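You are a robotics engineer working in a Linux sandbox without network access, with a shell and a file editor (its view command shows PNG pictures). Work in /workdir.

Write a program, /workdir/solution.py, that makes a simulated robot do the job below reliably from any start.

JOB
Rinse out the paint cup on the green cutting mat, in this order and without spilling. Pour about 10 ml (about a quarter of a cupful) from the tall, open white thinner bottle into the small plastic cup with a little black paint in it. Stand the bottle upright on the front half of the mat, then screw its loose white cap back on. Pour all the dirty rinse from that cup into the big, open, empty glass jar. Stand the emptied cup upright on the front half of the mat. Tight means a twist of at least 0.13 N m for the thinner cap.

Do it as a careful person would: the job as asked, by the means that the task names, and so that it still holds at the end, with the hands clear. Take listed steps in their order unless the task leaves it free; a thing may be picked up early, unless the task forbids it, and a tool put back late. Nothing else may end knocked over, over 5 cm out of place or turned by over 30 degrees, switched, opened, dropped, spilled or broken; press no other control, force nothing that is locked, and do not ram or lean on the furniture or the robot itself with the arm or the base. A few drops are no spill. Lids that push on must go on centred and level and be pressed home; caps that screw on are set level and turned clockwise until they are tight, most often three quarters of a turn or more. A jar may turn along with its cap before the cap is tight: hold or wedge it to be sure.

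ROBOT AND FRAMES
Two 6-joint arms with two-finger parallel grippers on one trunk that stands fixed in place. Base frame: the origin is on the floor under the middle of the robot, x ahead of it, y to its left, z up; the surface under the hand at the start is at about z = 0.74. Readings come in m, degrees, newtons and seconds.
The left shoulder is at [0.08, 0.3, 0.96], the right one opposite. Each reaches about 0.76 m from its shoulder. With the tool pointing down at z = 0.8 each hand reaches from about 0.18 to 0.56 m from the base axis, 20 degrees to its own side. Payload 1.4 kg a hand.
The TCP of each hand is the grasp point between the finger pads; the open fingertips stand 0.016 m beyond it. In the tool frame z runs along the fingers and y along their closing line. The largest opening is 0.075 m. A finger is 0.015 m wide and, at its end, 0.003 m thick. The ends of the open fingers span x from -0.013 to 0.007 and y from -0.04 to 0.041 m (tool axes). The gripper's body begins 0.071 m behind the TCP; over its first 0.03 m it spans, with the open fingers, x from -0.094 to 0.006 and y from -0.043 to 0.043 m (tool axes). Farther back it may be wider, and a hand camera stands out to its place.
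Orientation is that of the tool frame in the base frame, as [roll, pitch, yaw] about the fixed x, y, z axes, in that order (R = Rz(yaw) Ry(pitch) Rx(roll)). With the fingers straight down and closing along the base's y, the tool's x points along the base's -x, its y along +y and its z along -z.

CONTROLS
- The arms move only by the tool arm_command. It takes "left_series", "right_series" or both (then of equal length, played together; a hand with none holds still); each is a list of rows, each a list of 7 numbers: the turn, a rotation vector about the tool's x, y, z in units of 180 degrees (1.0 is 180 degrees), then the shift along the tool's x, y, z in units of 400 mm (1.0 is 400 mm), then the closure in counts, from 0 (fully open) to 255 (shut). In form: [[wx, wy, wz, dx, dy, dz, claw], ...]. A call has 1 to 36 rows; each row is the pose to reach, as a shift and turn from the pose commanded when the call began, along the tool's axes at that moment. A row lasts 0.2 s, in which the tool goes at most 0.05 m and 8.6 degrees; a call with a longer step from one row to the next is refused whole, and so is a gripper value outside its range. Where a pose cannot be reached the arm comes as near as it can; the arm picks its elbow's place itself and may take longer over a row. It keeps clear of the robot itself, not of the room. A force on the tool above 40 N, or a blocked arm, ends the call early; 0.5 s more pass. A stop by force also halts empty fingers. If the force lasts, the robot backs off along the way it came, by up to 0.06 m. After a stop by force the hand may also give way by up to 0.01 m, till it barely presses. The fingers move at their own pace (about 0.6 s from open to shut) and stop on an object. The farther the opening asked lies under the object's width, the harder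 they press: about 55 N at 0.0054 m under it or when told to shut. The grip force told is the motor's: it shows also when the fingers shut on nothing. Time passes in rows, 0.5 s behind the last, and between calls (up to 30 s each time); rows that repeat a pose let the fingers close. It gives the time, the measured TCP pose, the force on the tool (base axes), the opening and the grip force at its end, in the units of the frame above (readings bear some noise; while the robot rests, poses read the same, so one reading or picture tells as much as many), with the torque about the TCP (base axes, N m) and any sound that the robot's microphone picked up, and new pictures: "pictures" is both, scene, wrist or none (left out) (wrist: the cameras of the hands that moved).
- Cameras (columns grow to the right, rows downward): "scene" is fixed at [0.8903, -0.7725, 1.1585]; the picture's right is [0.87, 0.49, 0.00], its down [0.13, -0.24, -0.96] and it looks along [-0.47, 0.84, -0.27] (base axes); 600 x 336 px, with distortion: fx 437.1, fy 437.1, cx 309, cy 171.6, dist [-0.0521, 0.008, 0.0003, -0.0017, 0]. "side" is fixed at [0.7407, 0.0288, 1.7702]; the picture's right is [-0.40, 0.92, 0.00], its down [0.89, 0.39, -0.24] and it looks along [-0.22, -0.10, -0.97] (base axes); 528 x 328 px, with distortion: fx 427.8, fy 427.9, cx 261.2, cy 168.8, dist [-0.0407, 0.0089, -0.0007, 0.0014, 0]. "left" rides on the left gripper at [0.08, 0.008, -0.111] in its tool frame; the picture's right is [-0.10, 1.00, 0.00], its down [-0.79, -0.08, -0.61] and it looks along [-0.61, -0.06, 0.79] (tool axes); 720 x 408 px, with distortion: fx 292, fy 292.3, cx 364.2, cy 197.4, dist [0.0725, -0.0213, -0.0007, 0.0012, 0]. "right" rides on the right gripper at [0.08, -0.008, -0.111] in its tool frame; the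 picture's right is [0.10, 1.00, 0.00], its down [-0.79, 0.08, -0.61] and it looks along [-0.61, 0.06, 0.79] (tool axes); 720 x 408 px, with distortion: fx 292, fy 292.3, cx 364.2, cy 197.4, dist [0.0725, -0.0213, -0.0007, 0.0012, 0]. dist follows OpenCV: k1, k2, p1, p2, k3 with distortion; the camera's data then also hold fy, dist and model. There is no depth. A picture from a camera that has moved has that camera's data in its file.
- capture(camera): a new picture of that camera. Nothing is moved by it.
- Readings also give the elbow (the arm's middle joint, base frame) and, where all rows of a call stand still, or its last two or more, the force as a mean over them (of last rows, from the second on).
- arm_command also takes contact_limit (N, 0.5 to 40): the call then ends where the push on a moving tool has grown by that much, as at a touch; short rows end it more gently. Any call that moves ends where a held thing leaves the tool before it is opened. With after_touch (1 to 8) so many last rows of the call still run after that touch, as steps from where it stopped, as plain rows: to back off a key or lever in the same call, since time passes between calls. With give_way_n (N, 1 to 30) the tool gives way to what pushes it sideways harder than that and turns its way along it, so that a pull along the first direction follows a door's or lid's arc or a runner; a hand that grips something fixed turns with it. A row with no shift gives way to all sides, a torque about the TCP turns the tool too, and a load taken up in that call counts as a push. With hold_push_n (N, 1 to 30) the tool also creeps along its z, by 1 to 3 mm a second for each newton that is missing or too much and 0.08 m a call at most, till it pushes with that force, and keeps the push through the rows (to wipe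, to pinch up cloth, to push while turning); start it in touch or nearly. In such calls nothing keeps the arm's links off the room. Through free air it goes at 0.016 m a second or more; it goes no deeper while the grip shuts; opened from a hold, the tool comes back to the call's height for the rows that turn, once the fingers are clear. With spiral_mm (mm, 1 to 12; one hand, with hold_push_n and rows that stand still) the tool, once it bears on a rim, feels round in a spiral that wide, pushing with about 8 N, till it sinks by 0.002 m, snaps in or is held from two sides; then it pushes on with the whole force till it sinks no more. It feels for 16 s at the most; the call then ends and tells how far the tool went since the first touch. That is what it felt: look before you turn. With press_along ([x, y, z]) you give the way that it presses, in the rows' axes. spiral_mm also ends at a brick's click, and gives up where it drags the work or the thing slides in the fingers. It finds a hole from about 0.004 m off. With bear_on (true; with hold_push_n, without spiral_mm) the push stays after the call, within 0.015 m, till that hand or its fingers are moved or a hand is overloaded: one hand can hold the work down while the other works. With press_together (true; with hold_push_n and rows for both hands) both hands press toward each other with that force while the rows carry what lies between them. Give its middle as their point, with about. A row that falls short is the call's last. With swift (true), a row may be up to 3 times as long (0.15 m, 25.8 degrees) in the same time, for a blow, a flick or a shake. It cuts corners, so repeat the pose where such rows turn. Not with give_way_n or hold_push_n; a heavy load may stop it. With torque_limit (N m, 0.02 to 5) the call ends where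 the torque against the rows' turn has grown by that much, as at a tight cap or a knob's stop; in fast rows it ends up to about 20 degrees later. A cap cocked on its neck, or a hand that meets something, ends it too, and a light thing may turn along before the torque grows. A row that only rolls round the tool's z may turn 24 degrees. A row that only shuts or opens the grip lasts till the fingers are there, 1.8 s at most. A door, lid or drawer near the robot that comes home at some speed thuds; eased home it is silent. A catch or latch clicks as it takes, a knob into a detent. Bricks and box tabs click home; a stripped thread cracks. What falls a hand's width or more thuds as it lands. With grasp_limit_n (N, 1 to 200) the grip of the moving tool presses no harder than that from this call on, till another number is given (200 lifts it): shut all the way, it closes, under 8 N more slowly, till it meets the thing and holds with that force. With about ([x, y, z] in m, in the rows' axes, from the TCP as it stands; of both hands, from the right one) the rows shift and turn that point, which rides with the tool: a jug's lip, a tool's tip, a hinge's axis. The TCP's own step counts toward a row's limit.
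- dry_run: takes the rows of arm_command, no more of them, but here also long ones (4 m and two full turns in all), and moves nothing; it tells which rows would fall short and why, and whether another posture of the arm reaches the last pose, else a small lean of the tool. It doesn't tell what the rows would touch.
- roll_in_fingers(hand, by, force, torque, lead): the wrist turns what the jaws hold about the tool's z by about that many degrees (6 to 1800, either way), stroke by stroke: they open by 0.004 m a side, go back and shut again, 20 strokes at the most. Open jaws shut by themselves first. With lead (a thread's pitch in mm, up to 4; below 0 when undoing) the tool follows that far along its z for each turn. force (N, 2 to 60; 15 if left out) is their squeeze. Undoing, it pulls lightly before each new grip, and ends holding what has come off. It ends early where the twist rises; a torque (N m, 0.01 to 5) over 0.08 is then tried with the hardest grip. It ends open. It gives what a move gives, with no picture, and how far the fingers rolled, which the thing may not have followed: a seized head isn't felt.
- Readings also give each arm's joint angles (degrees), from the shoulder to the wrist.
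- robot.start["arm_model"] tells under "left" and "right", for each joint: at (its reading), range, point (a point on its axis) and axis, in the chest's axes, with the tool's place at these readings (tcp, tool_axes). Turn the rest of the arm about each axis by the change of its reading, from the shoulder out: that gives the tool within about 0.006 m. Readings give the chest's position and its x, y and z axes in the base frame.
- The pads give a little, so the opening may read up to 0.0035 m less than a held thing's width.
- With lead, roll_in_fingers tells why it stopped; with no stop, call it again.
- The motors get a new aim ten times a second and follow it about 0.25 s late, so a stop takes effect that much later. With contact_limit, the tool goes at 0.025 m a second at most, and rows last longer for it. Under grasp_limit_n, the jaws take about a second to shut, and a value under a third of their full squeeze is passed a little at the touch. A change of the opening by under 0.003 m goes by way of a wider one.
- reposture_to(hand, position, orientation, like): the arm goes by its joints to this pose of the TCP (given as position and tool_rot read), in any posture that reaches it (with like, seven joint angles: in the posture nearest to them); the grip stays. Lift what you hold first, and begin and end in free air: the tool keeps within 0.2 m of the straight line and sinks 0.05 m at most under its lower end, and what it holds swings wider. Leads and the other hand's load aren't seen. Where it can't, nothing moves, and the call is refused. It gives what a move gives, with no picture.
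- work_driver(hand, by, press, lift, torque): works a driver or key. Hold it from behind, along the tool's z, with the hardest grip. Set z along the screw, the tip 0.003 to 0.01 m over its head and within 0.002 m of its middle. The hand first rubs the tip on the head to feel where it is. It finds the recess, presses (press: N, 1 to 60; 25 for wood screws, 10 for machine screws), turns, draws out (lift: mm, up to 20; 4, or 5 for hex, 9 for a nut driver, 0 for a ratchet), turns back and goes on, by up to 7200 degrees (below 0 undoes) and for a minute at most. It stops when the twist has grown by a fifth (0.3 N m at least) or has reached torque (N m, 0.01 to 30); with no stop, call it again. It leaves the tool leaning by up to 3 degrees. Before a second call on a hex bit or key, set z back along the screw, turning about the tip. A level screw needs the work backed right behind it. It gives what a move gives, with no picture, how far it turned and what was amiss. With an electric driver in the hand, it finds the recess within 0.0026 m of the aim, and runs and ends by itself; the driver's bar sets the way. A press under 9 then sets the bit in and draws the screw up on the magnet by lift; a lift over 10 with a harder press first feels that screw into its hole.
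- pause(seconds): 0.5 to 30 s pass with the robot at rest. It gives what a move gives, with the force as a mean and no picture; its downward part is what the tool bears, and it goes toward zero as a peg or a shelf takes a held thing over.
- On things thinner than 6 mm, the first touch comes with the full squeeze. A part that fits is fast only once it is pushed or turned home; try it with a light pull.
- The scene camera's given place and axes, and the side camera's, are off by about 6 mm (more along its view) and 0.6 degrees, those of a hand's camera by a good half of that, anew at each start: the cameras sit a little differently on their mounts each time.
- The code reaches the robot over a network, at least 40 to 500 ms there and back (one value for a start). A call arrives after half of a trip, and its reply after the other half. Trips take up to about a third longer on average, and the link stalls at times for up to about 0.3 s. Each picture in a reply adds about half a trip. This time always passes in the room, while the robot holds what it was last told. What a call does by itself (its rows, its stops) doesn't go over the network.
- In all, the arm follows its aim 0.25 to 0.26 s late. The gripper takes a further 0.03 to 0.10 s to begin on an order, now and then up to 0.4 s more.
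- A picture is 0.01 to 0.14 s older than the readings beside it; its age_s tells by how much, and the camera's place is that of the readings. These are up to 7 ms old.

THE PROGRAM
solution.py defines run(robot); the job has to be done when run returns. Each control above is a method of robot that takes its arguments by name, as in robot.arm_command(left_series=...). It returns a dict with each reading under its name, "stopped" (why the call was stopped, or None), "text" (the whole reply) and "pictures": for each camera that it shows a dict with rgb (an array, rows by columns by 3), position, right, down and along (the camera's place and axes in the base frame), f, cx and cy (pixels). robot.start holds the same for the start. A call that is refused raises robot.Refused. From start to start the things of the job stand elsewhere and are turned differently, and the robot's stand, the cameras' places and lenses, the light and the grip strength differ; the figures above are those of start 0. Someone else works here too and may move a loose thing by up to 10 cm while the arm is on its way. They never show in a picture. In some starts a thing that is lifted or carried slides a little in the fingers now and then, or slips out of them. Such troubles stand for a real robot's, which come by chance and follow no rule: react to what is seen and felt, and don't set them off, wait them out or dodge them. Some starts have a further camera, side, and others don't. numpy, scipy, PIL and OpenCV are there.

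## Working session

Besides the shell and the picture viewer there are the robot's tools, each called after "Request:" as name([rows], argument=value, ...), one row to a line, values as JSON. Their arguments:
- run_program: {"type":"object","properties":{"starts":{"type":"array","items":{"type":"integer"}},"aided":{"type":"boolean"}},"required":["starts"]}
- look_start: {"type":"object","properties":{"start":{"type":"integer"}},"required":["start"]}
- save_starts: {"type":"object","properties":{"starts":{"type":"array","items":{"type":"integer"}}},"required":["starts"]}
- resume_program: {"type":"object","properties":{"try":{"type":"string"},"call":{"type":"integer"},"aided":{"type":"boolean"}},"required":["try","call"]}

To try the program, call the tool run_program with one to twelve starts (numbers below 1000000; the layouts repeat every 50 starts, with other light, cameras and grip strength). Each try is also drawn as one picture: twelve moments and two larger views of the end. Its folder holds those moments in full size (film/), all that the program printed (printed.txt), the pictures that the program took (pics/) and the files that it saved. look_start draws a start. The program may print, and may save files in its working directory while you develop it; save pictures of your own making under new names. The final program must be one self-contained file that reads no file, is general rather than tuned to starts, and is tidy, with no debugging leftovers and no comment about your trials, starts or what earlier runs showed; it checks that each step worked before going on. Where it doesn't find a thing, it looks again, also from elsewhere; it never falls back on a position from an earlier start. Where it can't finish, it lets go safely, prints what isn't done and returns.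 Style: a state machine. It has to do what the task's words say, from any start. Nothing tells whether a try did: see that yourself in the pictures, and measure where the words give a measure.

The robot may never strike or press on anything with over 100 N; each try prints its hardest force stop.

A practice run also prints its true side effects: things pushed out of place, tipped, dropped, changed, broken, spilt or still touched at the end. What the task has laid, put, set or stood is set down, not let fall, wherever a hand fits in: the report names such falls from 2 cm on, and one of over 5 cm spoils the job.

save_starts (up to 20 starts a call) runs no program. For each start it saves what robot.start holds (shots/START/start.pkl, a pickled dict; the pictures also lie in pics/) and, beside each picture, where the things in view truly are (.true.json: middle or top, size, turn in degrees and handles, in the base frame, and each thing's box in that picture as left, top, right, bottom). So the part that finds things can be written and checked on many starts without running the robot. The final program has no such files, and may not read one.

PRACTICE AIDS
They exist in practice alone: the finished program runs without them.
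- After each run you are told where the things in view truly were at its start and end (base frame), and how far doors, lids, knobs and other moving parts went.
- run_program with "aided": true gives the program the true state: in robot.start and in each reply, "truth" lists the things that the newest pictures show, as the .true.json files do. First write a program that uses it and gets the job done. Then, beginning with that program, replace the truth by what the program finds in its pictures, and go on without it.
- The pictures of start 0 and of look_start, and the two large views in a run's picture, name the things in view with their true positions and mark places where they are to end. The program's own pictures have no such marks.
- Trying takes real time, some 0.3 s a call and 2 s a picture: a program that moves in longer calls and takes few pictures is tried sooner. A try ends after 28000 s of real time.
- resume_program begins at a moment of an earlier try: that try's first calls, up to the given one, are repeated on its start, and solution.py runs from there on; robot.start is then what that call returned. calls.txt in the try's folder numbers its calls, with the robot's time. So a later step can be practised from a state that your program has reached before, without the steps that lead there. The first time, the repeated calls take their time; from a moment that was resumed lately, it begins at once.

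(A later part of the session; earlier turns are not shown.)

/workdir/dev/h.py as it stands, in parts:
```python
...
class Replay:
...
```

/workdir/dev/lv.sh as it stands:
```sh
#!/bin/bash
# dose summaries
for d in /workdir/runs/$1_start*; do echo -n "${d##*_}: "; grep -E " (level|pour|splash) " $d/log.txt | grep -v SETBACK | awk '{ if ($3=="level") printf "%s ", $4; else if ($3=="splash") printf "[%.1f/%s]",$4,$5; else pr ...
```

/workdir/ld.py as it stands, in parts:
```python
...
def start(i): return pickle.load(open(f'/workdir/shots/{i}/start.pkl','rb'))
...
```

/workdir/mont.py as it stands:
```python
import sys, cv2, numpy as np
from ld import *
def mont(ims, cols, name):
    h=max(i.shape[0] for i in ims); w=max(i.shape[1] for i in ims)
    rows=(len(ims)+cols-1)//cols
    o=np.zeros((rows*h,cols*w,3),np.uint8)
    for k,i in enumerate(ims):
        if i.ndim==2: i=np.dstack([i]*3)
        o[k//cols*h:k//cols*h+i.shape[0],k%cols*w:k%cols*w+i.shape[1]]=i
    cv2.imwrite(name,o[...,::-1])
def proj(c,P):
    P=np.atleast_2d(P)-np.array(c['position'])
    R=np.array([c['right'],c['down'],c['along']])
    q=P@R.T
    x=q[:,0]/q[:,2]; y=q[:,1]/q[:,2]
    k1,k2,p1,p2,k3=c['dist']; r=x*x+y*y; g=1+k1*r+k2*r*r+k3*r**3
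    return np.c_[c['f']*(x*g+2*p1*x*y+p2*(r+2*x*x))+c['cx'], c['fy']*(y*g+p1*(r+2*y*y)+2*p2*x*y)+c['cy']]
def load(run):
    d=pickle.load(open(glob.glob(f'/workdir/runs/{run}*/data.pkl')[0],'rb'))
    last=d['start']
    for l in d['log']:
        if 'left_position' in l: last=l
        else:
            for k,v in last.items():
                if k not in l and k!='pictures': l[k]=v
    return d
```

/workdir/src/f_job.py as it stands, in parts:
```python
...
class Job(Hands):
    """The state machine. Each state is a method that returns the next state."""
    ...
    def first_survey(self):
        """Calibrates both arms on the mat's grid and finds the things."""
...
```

Request:
run_program(starts=[116,138,105,120,204,213,229,245])

```text
start 116: the program ran to its end; ended at 723 s after 385 calls; force stops 0; side effects: none; picture: runs/022_start116/film.png
truly, at the start (base frame, m): thinner bottle middle [0.633, -0.008, 0.831], turned 171.0 degrees; paint cup middle [0.521, 0.072, 0.761], turned -110.0 degrees; green cutting mat top [0.54, -0.1, 0.742], turned -90.0 degrees; waste jar middle [0.473, -0.22, 0.788], turned -9.0 degrees; spare airbrush middle [0.548, -0.418, 0.82], turned 162.0 degrees; spare airbrush middle [0.516, 0.452, 0.829], turned -68.0 degrees; spare airbrush holder middle [0.517, 0.438, 0.793], turned -90.0 degrees; pipette middle [0.535, -0.143, 0.746], turned 88.0 degrees; spare airbrush middle [0.595, -0.418, 0.82], turned 162.0 degrees; bottle cap middle [0.622, 0.414, 0.868], turned -90.0 degrees; airbrush cup lid middle [0.464, 0.098, 0.745], turned -90.0 degrees; water bottle middle [0.622, 0.414, 0.807], turned -90.0 degrees; cotton wad middle [0.625, -0.256, 0.75]; spare airbrush middle [0.646, -0.418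, 0.82], turned 162.0 degrees; paint cap middle [0.677, -0.361, 0.788], turned -142.0 degrees; bottle cap middle [0.65, 0.465, 0.908], turned -82.0 degrees
truly, at the end (base frame, m): thinner bottle middle [0.456, -0.058, 0.831], turned -170.0 degrees; paint cup middle [0.602, 0.022, 0.761], turned -122.0 degrees; green cutting mat top [0.54, -0.1, 0.742], turned -90.0 degrees; waste jar middle [0.473, -0.22, 0.788], turned -9.0 degrees; thinner cap middle [0.456, -0.058, 0.915], turned -50.0 degrees; spare airbrush middle [0.516, 0.452, 0.829], turned -68.0 degrees; spare airbrush middle [0.548, -0.418, 0.82], turned 162.0 degrees; spare airbrush holder middle [0.517, 0.438, 0.793], turned -90.0 degrees; bottle cap middle [0.622, 0.414, 0.868], turned -90.0 degrees; spare airbrush middle [0.595, -0.418, 0.82], turned 162.0 degrees; airbrush cup lid middle [0.464, 0.098, 0.745], turned -90.0 degrees; bottle cap middle [0.65, 0.465, 0.908], turned -82.0 degrees; airbrush middle [0.495, -0.608, 0.827], turned -76.0 degrees; pipette middle [0.535, -0.143, 0.746], turned 88.0 degrees; water bottle middle [0.622, 0.414, 0.807], turned -90.0 degrees; spare airbrush middle [0.646, -0.418, 0.82], turned 162.0 degrees
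truly, parts that move: beige stick's clip lever turns from 0 (shut) to 20 (open) degrees: -0 at the start, -0 to -0 on the way, -0 at the end; airbrush trigger slides from 0 (shut) to 4 (open) mm: -0 at the start, -0 to -0 on the way, -0 at the end; red clamp lever turns from 0 (shut) to 40 (open) degrees: -0 at the start, -0 to -0 on the way, -0 at the end; pipette bulb slides from 0 (shut) to 5 (open) mm: -0 at the start, -0 to -0 on the way, -0 at the end; grey clamp lever turns from 0 (shut) to 40 (open) degrees: -0 at the start, -0 to -0 on the way, -0 at the end; grey clamp lever turns from 0 (shut) to 40 (open) degrees: -0 at the start, -0 to -0 on the way, -0 at the end; grey clamp lever turns from 0 (shut) to 40 (open) degrees: -0 at the start, -0 to -0 on the way, -0 at the end; silver stick's clip lever turns from 0 (shut) to 20 (open) degrees: -0 at the start, -0 to -0 on the way, -0 at the end
pour_thinner: the arms would meet
All steps are done.

start 138: the program ran to its end; ended at 595 s after 299 calls; force stops 0; side effects: none; picture: runs/022_start138/film.png
truly, at the start (base frame, m): thinner bottle middle [0.643, 0.033, 0.831], turned -134.0 degrees; paint cup middle [0.515, 0.137, 0.761], turned 81.0 degrees; green cutting mat top [0.54, -0.05, 0.742], turned -90.0 degrees; waste jar middle [0.454, -0.196, 0.788], turned -146.0 degrees; spare airbrush middle [0.548, -0.368, 0.82], turned 162.0 degrees; airbrush cup lid middle [0.464, 0.148, 0.745], turned -90.0 degrees; spare airbrush middle [0.595, -0.368, 0.82], turned 162.0 degrees; pipette bulb middle [0.533, -0.152, 0.754], slid to -0.0 (shut 0.0, open 0.005); spare airbrush middle [0.516, 0.502, 0.829], turned -68.0 degrees; spare airbrush holder middle [0.517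, 0.488, 0.793], turned -90.0 degrees; pipette middle [0.535, -0.093, 0.746], turned 88.0 degrees; spare airbrush middle [0.646, -0.368, 0.82], turned 162.0 degrees; bottle cap middle [0.622, 0.464, 0.868], turned -90.0 degrees; airbrush trigger middle [0.499, -0.557, 0.846], slid to -0.0 (shut 0.0, open 0.004); cotton wad middle [0.625, -0.206, 0.75]; airbrush middle [0.495, -0.558, 0.827], turned -76.0 degrees
truly, at the end (base frame, m): thinner bottle middle [0.456, 0.008, 0.831], turned -97.0 degrees; paint cup middle [0.526, 0.132, 0.761], turned 83.0 degrees; green cutting mat top [0.54, -0.05, 0.742], turned -90.0 degrees; waste jar middle [0.454, -0.196, 0.788], turned -146.0 degrees; spare airbrush middle [0.548, -0.368, 0.82], turned 162.0 degrees; thinner cap middle [0.456, 0.008, 0.915], turned -17.0 degrees; spare airbrush middle [0.516, 0.502, 0.829], turned -68.0 degrees; spare airbrush middle [0.595, -0.368, 0.82], turned 162.0 degrees; airbrush middle [0.495, -0.558, 0.827], turned -76.0 degrees; airbrush cup lid middle [0.464, 0.148, 0.745], turned -90.0 degrees; bottle cap middle [0.622, 0.464, 0.868], turned -90.0 degrees; spare airbrush holder middle [0.517, 0.488, 0.793], turned -90.0 degrees; airbrush holder middle [0.473, -0.546, 0.791], turned -90.0 degrees; spare airbrush middle [0.646, -0.368, 0.82], turned 162.0 degrees; bottle cap middle [0.65, 0.515, 0.908], turned -82.0 degrees; pipette middle [0.535, -0.093, 0.746], turned 88.0 degrees
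truly, parts that move: pipette bulb slides from 0 (shut) to 5 (open) mm: -0 at the start, -0 to -0 on the way, -0 at the end; airbrush trigger slides from 0 (shut) to 4 (open) mm: -0 at the start, -0 to -0 on the way, -0 at the end; beige stick's clip lever turns from 0 (shut) to 20 (open) degrees: -0 at the start, -0 to -0 on the way, -0 at the end; red clamp lever turns from 0 (shut) to 40 (open) degrees: -0 at the start, -0 to -0 on the way, -0 at the end; grey clamp lever turns from 0 (shut) to 40 (open) degrees: -0 at the start, -0 to -0 on the way, -0 at the end; grey clamp lever turns from 0 (shut) to 40 (open) degrees: -0 at the start, -0 to -0 on the way, -0 at the end; silver stick's clip lever turns from 0 (shut) to 20 (open) degrees: -0 at the start, -0 to -0 on the way, -0 at the end; grey clamp lever turns from 0 (shut) to 40 (open) degrees: -0 at the start, -0 to -0 on the way, -0 at the end
All steps are done.

start 105: the program ran to its end; ended at 460 s after 291 calls; force stops 0; side effects: none; picture: runs/022_start105/film.png
truly, at the start (base frame, m): thinner bottle middle [0.65, -0.066, 0.831], turned -114.0 degrees; paint cup middle [0.523, 0.063, 0.761], turned 178.0 degrees; green cutting mat top [0.54, -0.15, 0.742], turned -90.0 degrees; waste jar middle [0.462, -0.211, 0.788], turned 91.0 degrees; spare airbrush middle [0.516, 0.402, 0.829], turned -68.0 degrees; spare airbrush holder middle [0.517, 0.388, 0.793], turned -90.0 degrees; pipette bulb middle [0.533, -0.252, 0.754], slid to -0.0 (shut 0.0, open 0.005); pipette middle [0.535, -0.193, 0.746], turned 88.0 degrees; bottle cap middle [0.622, 0.364, 0.868], turned -90.0 degrees; spare airbrush middle [0.548, -0.468, 0.82], turned 162.0 degrees; water bottle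 middle [0.622, 0.364, 0.807], turned -90.0 degrees; cotton wad middle [0.625, -0.306, 0.75]; spare airbrush middle [0.595, -0.468, 0.82], turned 162.0 degrees; bottle cap middle [0.65, 0.415, 0.908], turned -82.0 degrees; thinner cap middle [0.59, -0.14, 0.75], turned -90.0 degrees; acrylic thinner bottle middle [0.65, 0.415, 0.827], turned -82.0 degrees
truly, at the end (base frame, m): thinner bottle middle [0.46, -0.034, 0.831], turned -123.0 degrees; paint cup middle [0.451, -0.302, 0.761], turned -118.0 degrees; green cutting mat top [0.54, -0.15, 0.742], turned -90.0 degrees; waste jar middle [0.462, -0.211, 0.788], turned 91.0 degrees; spare airbrush middle [0.516, 0.402, 0.829], turned -68.0 degrees; thinner cap middle [0.46, -0.034, 0.915], turned -15.0 degrees; spare airbrush holder middle [0.517, 0.388, 0.793], turned -90.0 degrees; bottle cap middle [0.622, 0.364, 0.868], turned -90.0 degrees; spare airbrush middle [0.548, -0.468, 0.82], turned 162.0 degrees; pipette bulb middle [0.533, -0.252, 0.754], slid to -0.0 (shut 0.0, open 0.005); bottle cap middle [0.65, 0.415, 0.908], turned -82.0 degrees; pipette middle [0.535, -0.193, 0.746], turned 88.0 degrees; spare airbrush middle [0.595, -0.468, 0.82], turned 162.0 degrees; water bottle middle [0.622, 0.364, 0.807], turned -90.0 degrees; acrylic thinner bottle middle [0.65, 0.415, 0.827], turned -82.0 degrees; spare airbrush middle [0.646, -0.468, 0.82], turned 162.0 degrees
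truly, parts that move: pipette bulb slides from 0 (shut) to 5 (open) mm: -0 at the start, -0 to -0 on the way, -0 at the end; beige stick's clip lever turns from 0 (shut) to 20 (open) degrees: -0 at the start, -0 to -0 on the way, -0 at the end; red clamp lever turns from 0 (shut) to 40 (open) degrees: -0 at the start, -0 to -0 on the way, -0 at the end; grey clamp lever turns from 0 (shut) to 40 (open) degrees: -0 at the start, -0 to -0 on the way, -0 at the end; grey clamp lever turns from 0 (shut) to 40 (open) degrees: -0 at the start, -0 to -0 on the way, -0 at the end; silver stick's clip lever turns from 0 (shut) to 20 (open) degrees: -0 at the start, -0 to -0 on the way, -0 at the end; grey clamp lever turns from 0 (shut) to 40 (open) degrees: -0 at the start, -0 to -0 on the way, -0 at the end; grey clamp lever turns from 0 (shut) to 40 (open) degrees: -0 at the start, -0 to -0 on the way, -0 at the end
All steps are done.

start 120: the program ran to its end; ended at 820 s after 482 calls; force stops 0; side effects: none; picture: runs/022_start120/film.png
truly, at the start (base frame, m): thinner bottle middle [0.578, -0.064, 0.831], turned -110.0 degrees; paint cup middle [0.454, 0.1, 0.761], turned 80.0 degrees; green cutting mat top [0.49, -0.15, 0.742], turned -90.0 degrees; waste jar middle [0.398, -0.294, 0.788], turned 131.0 degrees; spare airbrush middle [0.466, 0.402, 0.829], turned -68.0 degrees; spare airbrush holder middle [0.467, 0.388, 0.793], turned -90.0 degrees; pipette bulb middle [0.483, -0.252, 0.754], slid to -0.0 (shut 0.0, open 0.005); pipette middle [0.485, -0.193, 0.746], turned 88.0 degrees; water bottle middle [0.572, 0.364, 0.807], turned -90.0 degrees; spare airbrush middle [0.498, -0.468, 0.82], turned 162.0 degrees; cotton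 wad middle [0.575, -0.306, 0.75]; bottle cap middle [0.6, 0.415, 0.908], turned -82.0 degrees; spare airbrush middle [0.545, -0.468, 0.82], turned 162.0 degrees; acrylic thinner bottle middle [0.6, 0.415, 0.827], turned -82.0 degrees; thinner cap middle [0.54, -0.14, 0.75], turned -90.0 degrees; spare airbrush middle [0.596, -0.468, 0.82], turned 162.0 degrees
truly, at the end (base frame, m): thinner bottle middle [0.409, -0.02, 0.831], turned -129.0 degrees; paint cup middle [0.454, 0.1, 0.761], turned 80.0 degrees; green cutting mat top [0.49, -0.15, 0.742], turned -90.0 degrees; waste jar middle [0.398, -0.294, 0.788], turned 131.0 degrees; spare airbrush middle [0.466, 0.402, 0.829], turned -68.0 degrees; bottle cap middle [0.572, 0.364, 0.868], turned -90.0 degrees; spare airbrush holder middle [0.467, 0.388, 0.793], turned -90.0 degrees; thinner cap middle [0.409, -0.02, 0.915], turned -23.0 degrees; bottle cap middle [0.6, 0.415, 0.908], turned -82.0 degrees; spare airbrush middle [0.498, -0.468, 0.82], turned 162.0 degrees; pipette middle [0.485, -0.193, 0.746], turned 88.0 degrees; spare airbrush middle [0.545, -0.468, 0.82], turned 162.0 degrees; water bottle middle [0.572, 0.364, 0.807], turned -90.0 degrees; acrylic thinner bottle middle [0.6, 0.415, 0.827], turned -82.0 degrees; cotton wad middle [0.575, -0.307, 0.75]; spare airbrush middle [0.596, -0.468, 0.82], turned 162.0 degrees
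truly, parts that move: pipette bulb slides from 0 (shut) to 5 (open) mm: -0 at the start, -0 to -0 on the way, -0 at the end; beige stick's clip lever turns from 0 (shut) to 20 (open) degrees: -0 at the start, -0 to -0 on the way, -0 at the end; red clamp lever turns from 0 (shut) to 40 (open) degrees: -0 at the start, -0 to -0 on the way, -0 at the end; grey clamp lever turns from 0 (shut) to 40 (open) degrees: -0 at the start, -0 to -0 on the way, -0 at the end; grey clamp lever turns from 0 (shut) to 40 (open) degrees: -0 at the start, -0 to -0 on the way, -0 at the end; silver stick's clip lever turns from 0 (shut) to 20 (open) degrees: -0 at the start, -0 to -0 on the way, -0 at the end; grey clamp lever turns from 0 (shut) to 40 (open) degrees: -0 at the start, -0 to -0 on the way, -0 at the end; grey clamp lever turns from 0 (shut) to 40 (open) degrees: -0 at the start, -0 to -0 on the way, -0 at the end
tighten_cap: the left arm fell short
take_cup: the cup is no longer where it stood
take_cup: the cup is no longer where it stood
take_cup: the cup is no longer where it stood
take_cup: the cup is no longer where it stood
take_cup: the cup is no longer where it stood
take_cup: the cup is no longer where it stood
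take_cup: the cup is no longer where it stood
take_cup: the cup is no longer where it stood
survey: the cup is not seen
take_cup: the cup is no longer where it stood
take_cup: the cup is no longer where it stood
Not done: emptying the cup, standing the cup

start 204: the program ran to its end; ended at 544 s after 319 calls; force stops 0; side effects: none; picture: runs/022_start204/film.png
truly, at the start (base frame, m): thinner bottle middle [0.627, -0.011, 0.831], turned -58.0 degrees; paint cup middle [0.52, 0.113, 0.761], turned -80.0 degrees; green cutting mat top [0.54, -0.1, 0.742], turned -90.0 degrees; waste jar middle [0.459, -0.201, 0.788], turned 3.0 degrees; spare airbrush middle [0.516, 0.452, 0.829], turned -68.0 degrees; spare airbrush middle [0.548, -0.418, 0.82], turned 162.0 degrees; spare airbrush holder middle [0.517, 0.438, 0.793], turned -90.0 degrees; pipette middle [0.535, -0.143, 0.746], turned 88.0 degrees; spare airbrush middle [0.595, -0.418, 0.82], turned 162.0 degrees; bottle cap middle [0.622, 0.414, 0.868], turned -90.0 degrees; airbrush cup lid middle [0.464, 0.098, 0.745], turned -90.0 degrees; water bottle middle [0.622, 0.414, 0.807], turned -90.0 degrees; cotton wad middle [0.625, -0.256, 0.75]; spare airbrush middle [0.646, -0.418, 0.82], turned 162.0 degrees; bottle cap middle [0.65, 0.465, 0.908], turned -82.0 degrees; paint cap middle [0.677, -0.361, 0.788], turned -142.0 degrees
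truly, at the end (base frame, m): thinner bottle middle [0.454, -0.015, 0.831], turned -1.0 degrees; paint cup middle [0.599, -0.148, 0.761], turned -14.0 degrees; green cutting mat top [0.54, -0.1, 0.742], turned -90.0 degrees; waste jar middle [0.459, -0.201, 0.788], turned 3.0 degrees; spare airbrush middle [0.516, 0.452, 0.829], turned -68.0 degrees; thinner cap middle [0.454, -0.015, 0.915], turned 1.0 degrees; spare airbrush middle [0.548, -0.418, 0.82], turned 162.0 degrees; spare airbrush holder middle [0.517, 0.438, 0.793], turned -90.0 degrees; bottle cap middle [0.622, 0.414, 0.868], turned -90.0 degrees; spare airbrush middle [0.595, -0.418, 0.82], turned 162.0 degrees; bottle cap middle [0.65, 0.465, 0.908], turned -82.0 degrees; airbrush cup lid middle [0.464, 0.098, 0.745], turned -90.0 degrees; pipette middle [0.535, -0.143, 0.746], turned 88.0 degrees; airbrush middle [0.495, -0.608, 0.827], turned -76.0 degrees; water bottle middle [0.622, 0.414, 0.807], turned -90.0 degrees; spare airbrush middle [0.646, -0.418, 0.82], turned 162.0 degrees
truly, parts that move: pipette bulb slides from 0 (shut) to 5 (open) mm: -0 at the start, -0 to -0 on the way, -0 at the end; beige stick's clip lever turns from 0 (shut) to 20 (open) degrees: -0 at the start, -0 to -0 on the way, -0 at the end; red clamp lever turns from 0 (shut) to 40 (open) degrees: -0 at the start, -0 to -0 on the way, -0 at the end; grey clamp lever turns from 0 (shut) to 40 (open) degrees: -0 at the start, -0 to -0 on the way, -0 at the end; grey clamp lever turns from 0 (shut) to 40 (open) degrees: -0 at the start, -0 to -0 on the way, -0 at the end; grey clamp lever turns from 0 (shut) to 40 (open) degrees: -0 at the start, -0 to -0 on the way, -0 at the end; silver stick's clip lever turns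 from 0 (shut) to 20 (open) degrees: -0 at the start, -0 to -0 on the way, -0 at the end; grey clamp lever turns from 0 (shut) to 40 (open) degrees: -0 at the start, -0 to -0 on the way, -0 at the end
pour_thinner: the arms would meet
pour_thinner: the cup is no longer where it stood
All steps are done.

start 213: the program did not end by itself; ended at 6 s after 4 calls; force stops 0; side effects: none; picture: runs/022_start213/film.png
truly, at the start (base frame, m): thinner bottle middle [0.577, -0.017, 0.831], turned -16.0 degrees; paint cup middle [0.467, 0.097, 0.761], turned 6.0 degrees; green cutting mat top [0.49, -0.1, 0.742], turned -90.0 degrees; waste jar middle [0.403, -0.224, 0.788], turned -50.0 degrees; spare airbrush middle [0.498, -0.418, 0.82], turned 162.0 degrees; spare airbrush middle [0.466, 0.452, 0.829], turned -68.0 degrees; spare airbrush middle [0.545, -0.418, 0.82], turned 162.0 degrees; spare airbrush holder middle [0.467, 0.438, 0.793], turned -90.0 degrees; bottle cap middle [0.572, 0.414, 0.868], turned -90.0 degrees; pipette middle [0.485, -0.143, 0.746], turned 88.0 degrees; water bottle middle [0.572, 0.414, 0.807], turned -90.0 degrees; cotton wad middle [0.575, -0.256, 0.75]; spare airbrush middle [0.596, -0.418, 0.82], turned 162.0 degrees; airbrush cup lid middle [0.414, 0.098, 0.745], turned -90.0 degrees; paint cap middle [0.627, -0.361, 0.788], turned -142.0 degrees; bottle cap middle [0.6, 0.465, 0.908], turned -82.0 degrees
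truly, at the end (base frame, m): thinner bottle middle [0.577, -0.017, 0.831], turned -16.0 degrees; paint cup middle [0.467, 0.097, 0.761], turned 6.0 degrees; green cutting mat top [0.49, -0.1, 0.742], turned -90.0 degrees; waste jar middle [0.403, -0.224, 0.788], turned -50.0 degrees; airbrush cup lid middle [0.414, 0.098, 0.745], turned -90.0 degrees; pipette bulb middle [0.483, -0.202, 0.754], slid to -0.0 (shut 0.0, open 0.005); thinner cup middle [0.476, -0.005, 0.761], turned -130.0 degrees; spare airbrush middle [0.498, -0.418, 0.82], turned 162.0 degrees; pipette middle [0.485, -0.143, 0.746], turned 88.0 degrees; spare airbrush middle [0.545, -0.418, 0.82], turned 162.0 degrees; cotton wad middle [0.575, -0.256, 0.75]; thinner cap middle [0.54, -0.09, 0.75], turned -90.0 degrees; spare airbrush middle [0.596, -0.418, 0.82], turned 162.0 degrees; paint cap middle [0.627, -0.361, 0.788], turned -142.0 degrees; beige stick's clip lever middle [0.704, 0.052, 0.936], turned to -0.0 degrees (shut 0.0, open 20.0); clip stick middle [0.704, 0.059, 0.852], turned -90.0 degrees
truly, parts that move: beige stick's clip lever turns from 0 (shut) to 20 (open) degrees: -0 at the start, -0 to -0 on the way, -0 at the end; pipette bulb slides from 0 (shut) to 5 (open) mm: -0 at the start, -0 to -0 on the way, -0 at the end

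start 229: the program ran to its end; ended at 690 s after 330 calls; force stops 0; side effects: none; picture: runs/022_start229/film.png
truly, at the start (base frame, m): thinner bottle middle [0.708, 0.014, 0.831], turned 6.0 degrees; paint cup middle [0.573, 0.15, 0.761], turned -172.0 degrees; green cutting mat top [0.59, -0.05, 0.742], turned -90.0 degrees; waste jar middle [0.508, -0.174, 0.788], turned 153.0 degrees; spare airbrush middle [0.598, -0.368, 0.82], turned 162.0 degrees; airbrush cup lid middle [0.514, 0.148, 0.745], turned -90.0 degrees; spare airbrush middle [0.645, -0.368, 0.82], turned 162.0 degrees; pipette bulb middle [0.583, -0.152, 0.754], slid to -0.0 (shut 0.0, open 0.005); spare airbrush middle [0.566, 0.502, 0.829], turned -68.0 degrees; spare airbrush holder middle [0.567, 0.488, 0.793], turned -90.0 degrees; airbrush trigger middle [0.549, -0.557, 0.846], slid to -0.0 (shut 0.0, open 0.004); airbrush holder middle [0.523, -0.546, 0.791], turned -90.0 degrees; pipette middle [0.585, -0.093, 0.746], turned 88.0 degrees; airbrush middle [0.545, -0.558, 0.827], turned -76.0 degrees; spare airbrush middle [0.696, -0.368, 0.82], turned 162.0 degrees; bottle cap middle [0.672, 0.464, 0.868], turned -90.0 degrees
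truly, at the end (base frame, m): thinner bottle middle [0.504, 0.018, 0.831], turned 12.0 degrees; paint cup middle [0.651, -0.125, 0.761], turned -175.0 degrees; green cutting mat top [0.59, -0.05, 0.742], turned -90.0 degrees; waste jar middle [0.508, -0.174, 0.788], turned 153.0 degrees; thinner cap middle [0.504, 0.018, 0.915], turned -26.0 degrees; spare airbrush middle [0.598, -0.368, 0.82], turned 162.0 degrees; spare airbrush middle [0.566, 0.502, 0.829], turned -68.0 degrees; airbrush cup lid middle [0.514, 0.148, 0.745], turned -90.0 degrees; airbrush middle [0.545, -0.558, 0.827], turned -76.0 degrees; spare airbrush middle [0.645, -0.368, 0.82], turned 162.0 degrees; spare airbrush holder middle [0.567, 0.488, 0.793], turned -90.0 degrees; airbrush holder middle [0.523, -0.546, 0.791], turned -90.0 degrees; bottle cap middle [0.672, 0.464, 0.868], turned -90.0 degrees
truly, parts that move: pipette bulb slides from 0 (shut) to 5 (open) mm: -0 at the start, -0 to -0 on the way, -0 at the end; airbrush trigger slides from 0 (shut) to 4 (open) mm: -0 at the start, -0 to -0 on the way, -0 at the end; beige stick's clip lever turns from 0 (shut) to 20 (open) degrees: -0 at the start, -0 to -0 on the way, -0 at the end; red clamp lever turns from 0 (shut) to 40 (open) degrees: -0 at the start, -0 to -0 on the way, -0 at the end; grey clamp lever turns from 0 (shut) to 40 (open) degrees: -0 at the start, -0 to -0 on the way, -0 at the end; grey clamp lever turns from 0 (shut) to 40 (open) degrees: -0 at the start, -0 to -0 on the way, -0 at the end; grey clamp lever turns from 0 (shut) to 40 (open) degrees: -0 at the start, -0 to -0 on the way, -0 at the end; silver stick's clip lever turns from 0 (shut) to 20 (open) degrees: -0 at the start, -0 to -0 on the way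, -0 at the end
All steps are done.

start 245: the program ran to its end; ended at 557 s after 327 calls; force stops 0; side effects: none; picture: runs/022_start245/film.png
truly, at the start (base frame, m): thinner bottle middle [0.575, -0.006, 0.831], turned 141.0 degrees; paint cup middle [0.475, 0.079, 0.761], turned -48.0 degrees; green cutting mat top [0.49, -0.1, 0.742], turned -90.0 degrees; waste jar middle [0.407, -0.218, 0.788], turned -151.0 degrees; spare airbrush middle [0.498, -0.418, 0.82], turned 162.0 degrees; spare airbrush middle [0.466, 0.452, 0.829], turned -68.0 degrees; spare airbrush middle [0.545, -0.418, 0.82], turned 162.0 degrees; spare airbrush holder middle [0.467, 0.438, 0.793], turned -90.0 degrees; pipette middle [0.485, -0.143, 0.746], turned 88.0 degrees; bottle cap middle [0.572, 0.414, 0.868], turned -90.0 degrees; cotton wad middle [0.575, -0.256, 0.75]; water bottle middle [0.572, 0.414, 0.807], turned -90.0 degrees; spare airbrush middle [0.596, -0.418, 0.82], turned 162.0 degrees; airbrush cup lid middle [0.414, 0.098, 0.745], turned -90.0 degrees; paint cap middle [0.627, -0.361, 0.788], turned -142.0 degrees; primer jar middle [0.627, -0.361, 0.768], turned -142.0 degrees
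truly, at the end (base frame, m): thinner bottle middle [0.405, -0.013, 0.831], turned -171.0 degrees; paint cup middle [0.549, -0.171, 0.761], turned -49.0 degrees; green cutting mat top [0.49, -0.1, 0.742], turned -90.0 degrees; waste jar middle [0.407, -0.218, 0.788], turned -151.0 degrees; spare airbrush middle [0.466, 0.452, 0.829], turned -68.0 degrees; spare airbrush middle [0.498, -0.418, 0.82], turned 162.0 degrees; bottle cap middle [0.572, 0.414, 0.868], turned -90.0 degrees; thinner cap middle [0.405, -0.013, 0.915], turned -20.0 degrees; spare airbrush holder middle [0.467, 0.438, 0.793], turned -90.0 degrees; spare airbrush middle [0.545, -0.418, 0.82], turned 162.0 degrees; bottle cap middle [0.6, 0.465, 0.908], turned -82.0 degrees; pipette bulb middle [0.483, -0.202, 0.754], slid to -0.0 (shut 0.0, open 0.005); pipette middle [0.485, -0.143, 0.746], turned 88.0 degrees; water bottle middle [0.572, 0.414, 0.807], turned -90.0 degrees; spare airbrush middle [0.596, -0.418, 0.82], turned 162.0 degrees; airbrush cup lid middle [0.414, 0.098, 0.745], turned -90.0 degrees
truly, parts that move: pipette bulb slides from 0 (shut) to 5 (open) mm: -0 at the start, -0 to -0 on the way, -0 at the end; beige stick's clip lever turns from 0 (shut) to 20 (open) degrees: -0 at the start, -0 to -0 on the way, -0 at the end; red clamp lever turns from 0 (shut) to 40 (open) degrees: -0 at the start, -0 to -0 on the way, -0 at the end; grey clamp lever turns from 0 (shut) to 40 (open) degrees: -0 at the start, -0 to -0 on the way, -0 at the end; grey clamp lever turns from 0 (shut) to 40 (open) degrees: -0 at the start, -0 to -0 on the way, -0 at the end; grey clamp lever turns from 0 (shut) to 40 (open) degrees: -0 at the start, -0 to -0 on the way, -0 at the end; silver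 stick's clip lever turns from 0 (shut) to 20 (open) degrees: -0 at the start, -0 to -0 on the way, -0 at the end; grey clamp lever turns from 0 (shut) to 40 (open) degrees: -0 at the start, -0 to -0 on the way, -0 at the end
tighten_cap: the left arm fell short
All steps are done.
```

```bash
cd /workdir; dev/lv.sh 022 | cut -c1-330; ls runs/022_start213; cat runs/022_start213/printed.txt runs/022_start213/calls.txt | cut -c1-200; free -m; cat /tmp/p2a.txt | cut -c1-170 | head -60
```

```text
start105: | (-136.76039943037983,92) 3.81 [83.5/0]3.73 [84.0/0]4.29 [84.2/0]3.81 [84.7/0]3.65 [85.2/0]3.33 [85.7/0]4.54 [85.9/0]7.59 [85.9/0]8.48 [86.0/0]12.60 [86.1/0]13.99 
start116: | (-125.95108556360881,113) 3.49 [83.5/0]4.13 [83.8/0]3.41 [84.3/0]| (-116.05445494125226,128) 3.57 [83.5/0]34.80 | (-136.03661940544703,99) 3.49 [83.5/0]3.25 [84.0/0]3.57 [84.5/0]3.65 [85.0/0]3.02 [85.5/0]3.41 [86.0/0]4.79 [86.1/0]7.16 [86.2/0]8.21 [86.3/0]9.39 [86.4/0]13.09 
start120: | (-96.6258902923306,95) 3.65 [83.5/0]3.57 [84.0/0]3.89 [84.4/0]3.81 [84.9/0]2.94 [85.3/0]3.89 [85.7/0]4.70 [85.9/0]6.21 [86.0/0]7.77 [86.1/0]9.21 [86.2/0]10.78 [86.3/0]11.83 [86.4/0]13.39 
start138: | (-129.51839128069514,117) 3.41 [83.5/0]3.49 [84.0/0]2.78 [84.5/0]3.09 [85.0/0]4.05 [85.2/0]3.25 [85.7/0]3.97 [86.0/0]4.46 [86.2/0]4.95 [86.4/0]5.70 [86.5/0]6.90 [86.6/0]7.77 [86.8/0]10.13 [86.8/0]11.44 [86.9/0]13.79 
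start204: | (-121.98708031646677,136) 3.73 [83.5/0]3.65 [84.0/0]3.65 [84.5/0]3.41 [85.0/0]3.09 [85.5/0]| (-172.07453992319205,151) 3.73 [84.5/0]| (-172.48521279766138,151) 12.99 
start213: 
start229: | (-136.2198017140012,100) 3.81 [83.5/0]3.73 [84.0/0]3.81 [84.4/0]3.65 [84.9/0]4.29 [85.1/0]6.21 [85.2/0]6.90 [85.3/0]7.24 [85.5/0]8.30 [85.6/0]10.97 [85.7/0]12.31 [85.8/0]13.39 
start245: | (-127.58756490426468,124) 3.41 [83.5/0]3.41 [84.0/0]4.05 [84.3/0]3.57 [84.8/0]3.25 [85.3/0]3.97 [85.6/0]4.87 [85.8/0]5.87 [85.9/0]7.24 [86.0/0]8.04 [86.1/0]8.84 [86.2/0]10.31 [86.3/0]12.60 [86.4/0]12.90 [86.5/0]15.10 
calls.txt
film
film.png
pics
printed.txt
solution.py
1 0.2 s dry_run
2 3.2 s arm_command
3 3.5 s dry_run
4 6.1 s arm_command
               total        used        free      shared  buff/cache   available
Mem:            3984         713        2953          13         546        3271
Swap:              0           0           0
0 ok   take bottle r18 | pour 18 | site[ -80 -210] 14 | take cap r14 | pitch 54 hold z56 | take cup r24 | empty 24 | site[ -5 210] 18 279
1 ok   take bottle l19 | pour 19 | site[-80  60] 18 | take cap r18 | pitch 62 hold z56 | take cup r16 | empty 21 | site[ -5 180] 18 88
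2 ok   take bottle l19 | pour 19 | site[ -80 -180] 18 | take cap r19 | pitch 54 hold z46 | take cup l20 | empty 20 | site[-20 150] 18 92
3 ok   take bottle l18 | pour 18 | site[ -50 -180] 18 | take cap r19 | pitch 62 hold z46 | take cup r24 | empty 24 | site[ -5 180] 18 79
4 ok   take bottle l18 | pour 18 | site[-80  90] 17 | take cap r21 | pitch 54 hold z56 | take cup r18 | empty 22 | site[70 15] 18 136
5 ok   take bottle l18 | pour 18 | site[-80 105] 14 | take cap r21 | pitch 54 hold z56 | take cup r13 | empty 22 | site[ -5 210] 18 89
6 ok   take bottle l19 | pour 19 | site[ -80 -150] 18 | take cap r18 | pitch 62 hold z56 | take cup l20 | empty 20 | site[-20 150] 18 206
7 ok   take bottle r18 | pour 18 | site[-80  90] 15 | take cap r15 | pitch 54 hold z46 | take cup r18 | empty 24 | site[ -5 210] 18 146
8 ok   take bottle l18 | pour 18 | site[ -50 -165] 18 | take cap r18 | pitch 62 hold z46 | take cup r24 | empty 24 | site[ -5 210] 18 71
9 ok   take bottle l18 | pour 18 | site[ -80 -165] 18 | take cap r18 | pitch 62 hold z46 | take cup r18 | empty 18 | site[ -5 195] 18 79
10 ok   take bottle l19 | pour 19 | site[-80  75] 15 | take cap r21 | pitch 54 hold z46 | take cup l11 | empty 2 | site[ -5 165] 18 119
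11 ok   take bottle l18 | pour 18 | site[ -80 -210] 13 | take cap r13 | pitch 54 hold z56 | take cup l20 | empty 20 | site[-20 150] 18 177
12 ok   take bottle l19 | pour 19 | site[ -80 -180] 11 | take cap r11 | pitch 54 hold z76 | take cup r19 | empty 22 | site[ -5 150] 18 104
13 ok   take bottle l19 | pour 19 | site[-80  60] 18 | take cap r19 | pitch 54 hold z56 | take cup r21 | empty 21 | site[ -5 180] 18 67
14 ok   take bottle l18 | pour 18 | site[-65 -75] 18 | take cap r19 | pitch 70 hold z46 | take cup r22 | empty 23 | site[ -5 210] 18 96
15 ok   take bottle l17 | pour 17 | site[ -80 -195] 18 | take cap r20 | pitch 54 hold z56 | take cup r19 | empty 19 | site[ -5 180] 18 128
16 ok   take bottle l19 | pour 19 | site[-80  60] 18 | take cap r20 | pitch 54 hold z56 | take cup r7 | empty 18 | site[ -5 180] 18 51
17 ok   take bottle l19 | pour 19 | site[ -80 -165] 18 | take cap r18 | pitch 70 hold z56 | take cup r22 | empty 22 | site[ -5 180] 18 81grep: /workdir/runs/022_start213/log.txt: No such file or directory
```

```bash
cd /workdir && dmesg 2>/dev/null | tail -3; cat /sys/fs/cgroup/memory.events 2>/dev/null; pgrep -af p2.py; cut -c1-170 /tmp/p2b.txt; cat dev/m3.py; grep -n -B3 -A1 SETBACK runs/022_start120/log.txt | cut -d: -f2- | cut -c1-170 | head -40; cd dev; cat > q8.py <<'EOF'
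from h import *
import tracemalloc, resource
r=Replay(22,245); j=Job(r); 
def wrap(name):
    f=globals()[name]
    def g(*a,**k):
        tracemalloc.reset_peak(); t=time.time(); x=f(*a,**k); print(name,tracemalloc.get_traced_memory()[0]>>20,tracemalloc.get_traced_memory()[1]>>20,round(time.time()-t,1)); return x
    globals()[name]=g
for n in ('outline_scores','fit_mount','locate_on_grid','mat_bounds'): wrap(n)
tracemalloc.start()
try: j.first_survey()
except AssertionError as e: print(e)
print(resource.getrusage(0).ru_maxrss>>10)
EOF
python3 q8.py
```

```text
0 ok   jar [ 4. 45.] | take bottle r17 | pour 17 | site[ -80 -210] 13 | take cap r13 | pitch 54 hold z56 | take cup r24 | empty 24 | site[ -5 210] 18 299
3 ok   jar [11. 50.] | take bottle l18 | pour 18 | site[ -65 -135] 18 | take cap r21 | pitch 54 hold z46 | take cup r22 | empty 24 | site[ -5 180] 18 70
6 ok   jar [ 13. -69.] | take bottle l19 | pour 19 | site[-80  60] 18 | take cap r19 | pitch 62 hold z56 | take cup r7 | empty 18 | site[ -5 180] 18 57
9 ok   jar [-1. 49.] | take bottle l18 | pour 18 | site[ -65 -195] 18 | take cap r21 | pitch 54 hold z46 | take cup r24 | empty 24 | site[ -5 195] 18 82
12 ok   jar [ 0. 73.] | take bottle l19 | pour 19 | site[ -65 -165] 18 | take cap r20 | pitch 70 hold z56 | take cup l20 | empty 20 | site[ -5 165] 18 74
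15 ok   jar [10. 60.] | take bottle l17 | pour 17 | site[ -50 -210] 13 | take cap r13 | pitch 62 hold z46 | take cup r22 | empty 24 | site[ -5 180] 18 352
18 ok   jar [ 6. 63.] | take bottle l18 | pour 18 | site[ -50 -165] 11 | take cap r11 | pitch 62 hold z46 | take cup l23 | empty 23 | site[-20 150] 18 161
21 ok   jar [ 37. -17.] | take bottle r19 | pour 19 | site[-80 105] 18 | take cap r18 | pitch 62 hold z46 | take cup r21 | empty 22 | site[ 40 165] 18 97
24 ok   jar [ 15. -52.] | take bottle r18 | pour 18 | site[-80  60] 18 | take cap r20 | pitch 54 hold z46 | take cup r19 | empty 19 | site[ -5 210] 18 148
27 ok   jar [-9. 47.] | take bottle l12 | pour 12 | site[-80 105] 14 | take cap r14 | pitch 47 hold z66 | take cup l19 | empty 19 | site[ -5 195] 18 184
30 ok   jar [ 4. 64.] | take bottle l19 | pour 19 | site[ -50 -165] 18 | take cap r18 | pitch 62 hold z46 | take cup r19 | empty 24 | site[ -5 180] 18 92
33 ok   jar [  4. -70.] | take bottle r18 | pour 18 | site[-80  60] 18 | take cap r20 | pitch 54 hold z56 | take cup r21 | empty 21 | site[ -5 210] 18 102
36 ok   jar [12. 83.] | take bottle r18 | pour 18 | site[-80 105] 11 | take cap r11 | pitch 54 hold z56 | take cup r20 | empty 22 | site[ 70 -30] 18 214
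39 ok   jar [ -3. -64.] | take bottle l18 | pour 18 | site[-80 120] 17 | take cap r20 | pitch 54 hold z56 | take cup r16 | empty 24 | site[ 55 165] 18 78
42 ok   jar [-7. 44.] | take bottle l19 | pour 19 | site[ -65 -210] 17 | take cap r17 | pitch 54 hold z56 | take cup l22 | empty 22 | site[-20 150] 18 119
from h import *
import sys
ims=[]
for a in sys.argv[1:]:
    n,s,i=map(int,a.split(':')); l=runlog(n,s)['log'][i]; vs=unpack(l['view'])
    for v in (vs if isinstance(vs,list) else [vs]):
        sh=SHAPES.get(l['args'][0]) if l['args'] and isinstance(l['args'][0],str) else dict(capped=CAP,seat=CAP,neck=NECK,level=CUP,left=CUP).get(l['label'])
        ims.append(label((draw_support(v,sh,l['frame']) if sh and 'frame' in l else u8(v))[::-1,::-1],a+' '+l['text'][:60]))
mont(ims,2,'/workdir/v/a.png')
116-115 c220 grasped cap 29.20
117-116 c222 stop stopped in row 3 
118-117 c222 stroke 362.63 [0.1 -0.8 171.9] -0.09 0.13
118 c232 SETBACK the left arm fell short
120-119 c232 STATE recover 73.94
--
123-122 c252 STATE take_cup 86.01
124-123 c255 confirm cup True 0.93 [0.12 0.07 -0.11]
125-124 c257 left 0.29
125 c257 SETBACK the cup is no longer where it stood
127-126 c257 STATE recover 86.44
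--
130-129 c275 STATE take_cup 99.25
131-130 c278 confirm cup True 0.93 [0.13 0.08 -0.10]
132-131 c280 left 0.14
132 c280 SETBACK the cup is no longer where it stood
134-133 c280 STATE recover 99.69
--
137-136 c298 STATE take_cup 113.09
138-137 c301 confirm cup True 0.93 [0.20 0.10 -0.11]
139-138 c303 left 0.29
139 c303 SETBACK the cup is no longer where it stood
141-140 c303 STATE recover 113.54
--
144-143 c321 STATE take_cup 125.89
145-144 c324 confirm cup True 0.92 [0.17 0.13 -0.09]
146-145 c326 left 0.29
146 c326 SETBACK the cup is no longer where it stood
148-147 c326 STATE recover 126.31
--
151-150 c344 STATE take_cup 139.53
152-151 c347 confirm cup True 0.93 [0.20 0.16 -0.11]
153-152 c349 left 0.14
153 c349 SETBACK the cup is no longer where it stood
155-154 c349 STATE recover 139.96
--
158-157 c367 STATE take_cup 152.99
159-158 c370 confirm cup True 0.92 [0.14 0.00 -0.03]
160-159 c372 left 0.00
160 c372 SETBACK the cup is no longer where it stood
874
```

```bash
cd /workdir && grep -n " things " runs/022_start120/log.txt | cut -d: -f2- | cut -c1-170 | head -4; grep "SETBACK\|STATE\|level\|vanished\|confirm\|second" runs/022_start204/log.txt | sed -n 8,40p | cut -c1-130; grep "level 34" runs/022_start116/log.txt; cd dev; rm -f ../v/a.png; python3 m3.py 22:120:121; sed -i 's/    f=globals()\[name\]/    import h; f=getattr(h,name)/; s/    globals()\[name\]=g/    setattr(h,name,g)/' q8.py; python3 q8.py
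```

```text
1 c4 things bottle [581.7 -63.6] cap [543.2 -139.7] cup [457.4 100.5] spare cup [479.9 -54.0] jar [401.7 -293.3]
121 c252 things cup [480.0 -54.0] spare cup [457.4 100.7] jar [401.6 -293.3] bottle [412.0 -19.8]
128 c275 things spare cup [457.4 100.7] jar [401.5 -293.2] bottle [412.1 -20.0] cup [480.0 -54.1]
135 c298 things spare cup [457.4 100.7] jar [401.6 -293.3] bottle [412.0 -19.9] cup [479.9 -54.0]
13 c29 STATE pour_thinner 13.36
16 c41 confirm cup True 0.94 [0.08 -0.38 0.02]
18 c42 level 3.73 63.75
21 c46 level 3.65 64.45
24 c50 level 3.65 64.19
27 c54 level 3.41 64.34
30 c58 level 3.09 64.62
33 c60 SETBACK the arms would meet
34 c60 STATE recover 16.47
35 c64 STATE survey 18.03
37 c73 STATE pour_thinner 24.04
40 c85 confirm cup True 0.94 [0.33 0.43 -0.01]
42 c86 level 3.73 63.68
45 c90 vanished cup
46 c90 SETBACK the cup is no longer where it stood
47 c90 STATE recover 37.68
48 c94 STATE survey 39.59
50 c103 STATE pour_thinner 45.54
53 c115 confirm cup True 0.94 [0.37 0.36 -0.01]
55 c116 level 12.99 63.42
57 c121 STATE stand_bottle 62.49
63 c135 confirm bottle True 0.59 [0.29 -0.15 0.37]
64 c137 STATE check_dose 86.75
65 c140 confirm cup True 0.93 [-0.08 0.29 -0.01]
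67 c142 STATE take_cap 87.20
68 c145 confirm cap True 0.91 [0.10 0.16 0.05]
69 c148 confirm cap True 0.90 [0.21 -0.01 -0.03]
72 c153 confirm cap True 0.85 [0.50 0.08 -0.23]
75 c158 STATE steady_bottle 88.56
76 c163 confirm bottle True 0.65 [-0.05 0.12 0.44]
77 c166 confirm bottle False 0.48 [-1.2 -0.1 0.1]
80 c171 confirm bottle False 0.50 [0.66 0.67 -0.80]
85 c178 STATE set_cap_on 90.04
39 c82 level 34.80 64.46
mat_bounds 36 47 0.0
fit_mount 3 34 0.1
locate_on_grid 14 33 0.1
locate_on_grid 25 45 0.0
fit_mount 25 56 0.1
locate_on_grid 37 56 0.1
locate_on_grid 48 67 0.0
mat_bounds 48 59 0.0
outline_scores 50 689 2.8
outline_scores 50 331 1.0
outline_scores 50 602 2.6
outline_scores 50 556 2.2
877
```

View /workdir/v/a.png

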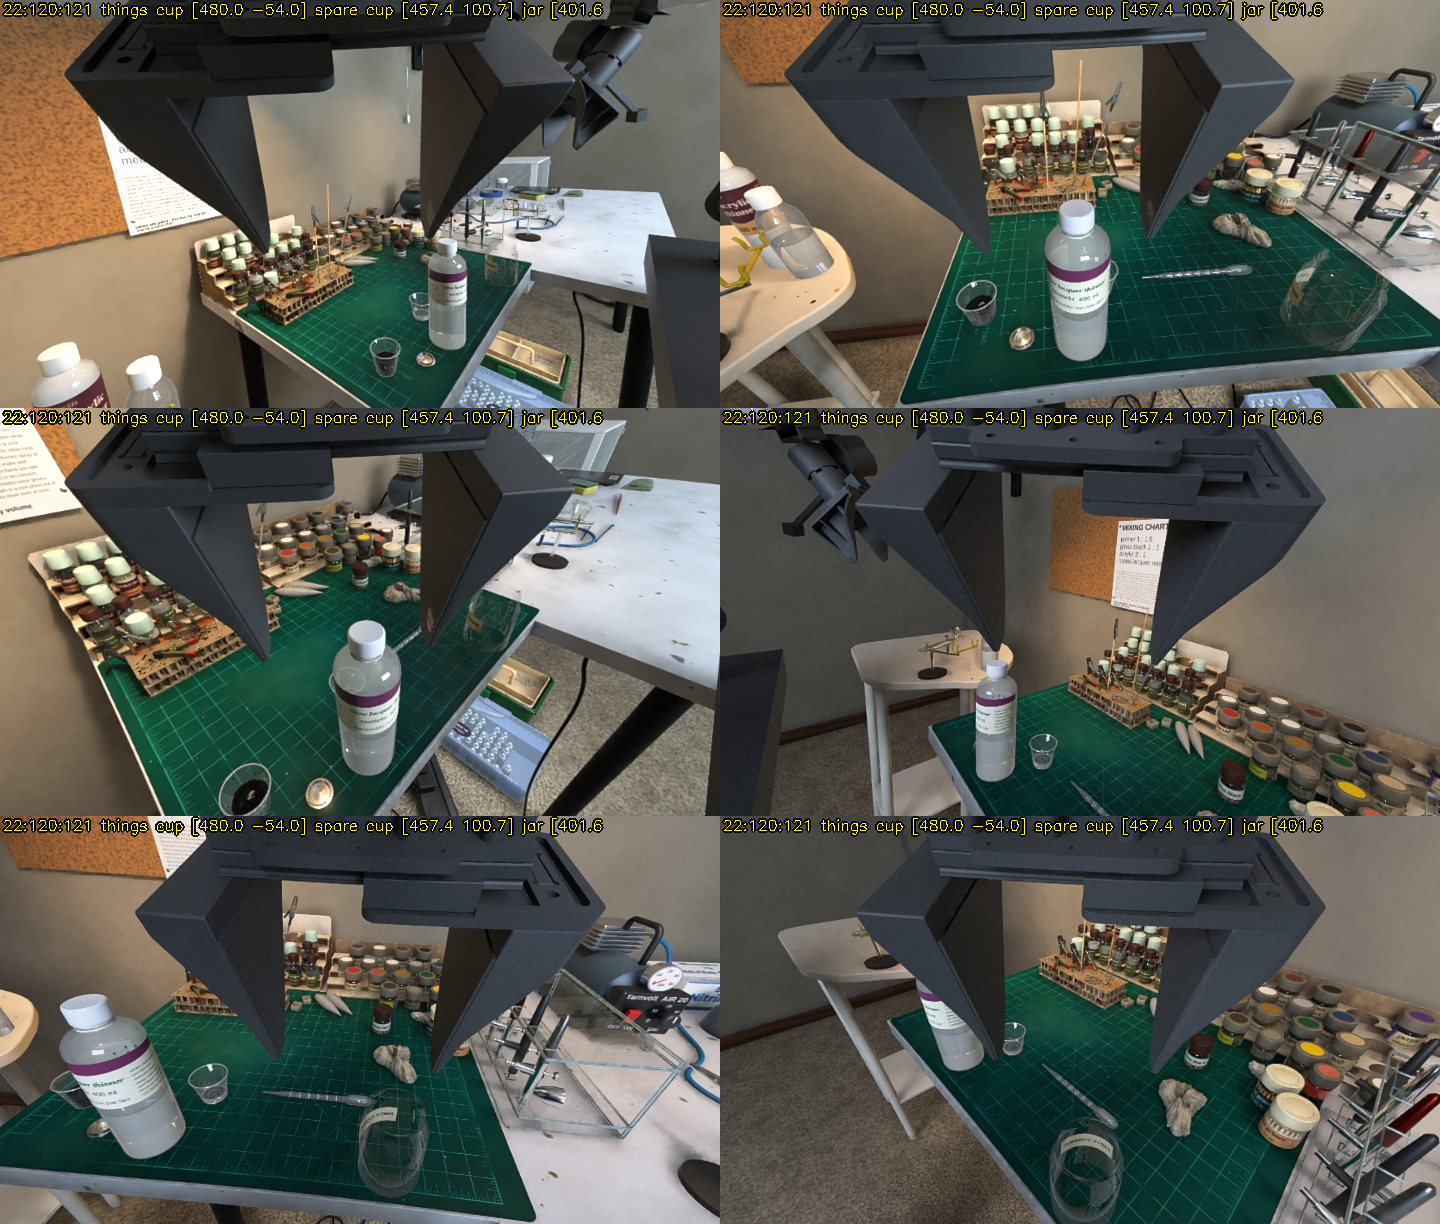

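```bash
cd /workdir; sed -n 38,48p runs/022_start204/log.txt | cut -c1-140; sed -n 14,33p runs/022_start204/log.txt | grep grip | cut -c1-140;  cd dev; rm -f ../v/a.png; python3 m3.py 22:204:30 22:204:42 22:204:45 22:204:55 22:116:36 22:116:39
```

```text
37 c73 STATE pour_thinner 24.04
38 c79 grip bottle 0.67 58.80 [-0.10 -0.13 0.38 0.04 -0.26 -0.06] [0.67 0.67 0.67 0.48 0.48 0.43 0.38]
39 c82 grip bottle 0.67 58.80 [-0.12 0.13 0.24 -0.01 -0.01 0.02] [0.67 0.67 0.67 0.44 0.37 0.40 0.38]
40 c85 confirm cup True 0.94 [0.33 0.43 -0.01]
41 c85 pour (-172.07453992319205, 151.36407720814609, 0) 3.65
42 c86 level 3.73 63.68
43 c87 grip bottle 0.67 58.80 [-0.05 0.01 0.02 0.00 -0.01 -0.01] [0.67 0.67 0.47 0.43 0.37 0.38 0.35]
44 c87 splash 84.46 0
45 c90 vanished cup
46 c90 SETBACK the cup is no longer where it stood
47 c90 STATE recover 37.68
14 c35 grip bottle 0.59 58.80 [1.0 -1.8 7.8 0.3 -4.8 -0.8] [0.51 0.59 0.59 0.48 0.42 0.42 0.36]
15 c38 grip bottle 0.67 58.80 [-0.10 -0.08 0.83 -0.01 -0.26 0.03] [0.67 0.67 0.67 0.45 0.44 0.37 0.37]
19 c43 grip bottle 0.66 58.80 [-0.08 -0.03 0.21 0.01 -0.09 -0.02] [0.66 0.66 0.67 0.43 0.43 0.38 0.38]
22 c47 grip bottle 0.66 58.80 [-0.39 0.00 -0.26 0.04 -0.05 -0.10] [0.66 0.66 0.67 0.44 0.44 0.38 0.34]
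25 c51 grip bottle 0.67 58.80 [-0.09 0.04 0.03 -0.01 -0.06 0.01] [0.67 0.67 0.67 0.45 0.45 0.36 0.38]
28 c55 grip bottle 0.67 58.80 [-2.0 0.2 5.3 -0.0 -2.9 0.1] [0.67 0.67 0.67 0.44 0.38 0.40 0.37]
31 c59 grip bottle 0.67 58.80 [-3.6 0.1 7.3 -0.0 -4.2 0.0] [0.67 0.68 0.68 0.47 0.42 0.42 0.38]
```

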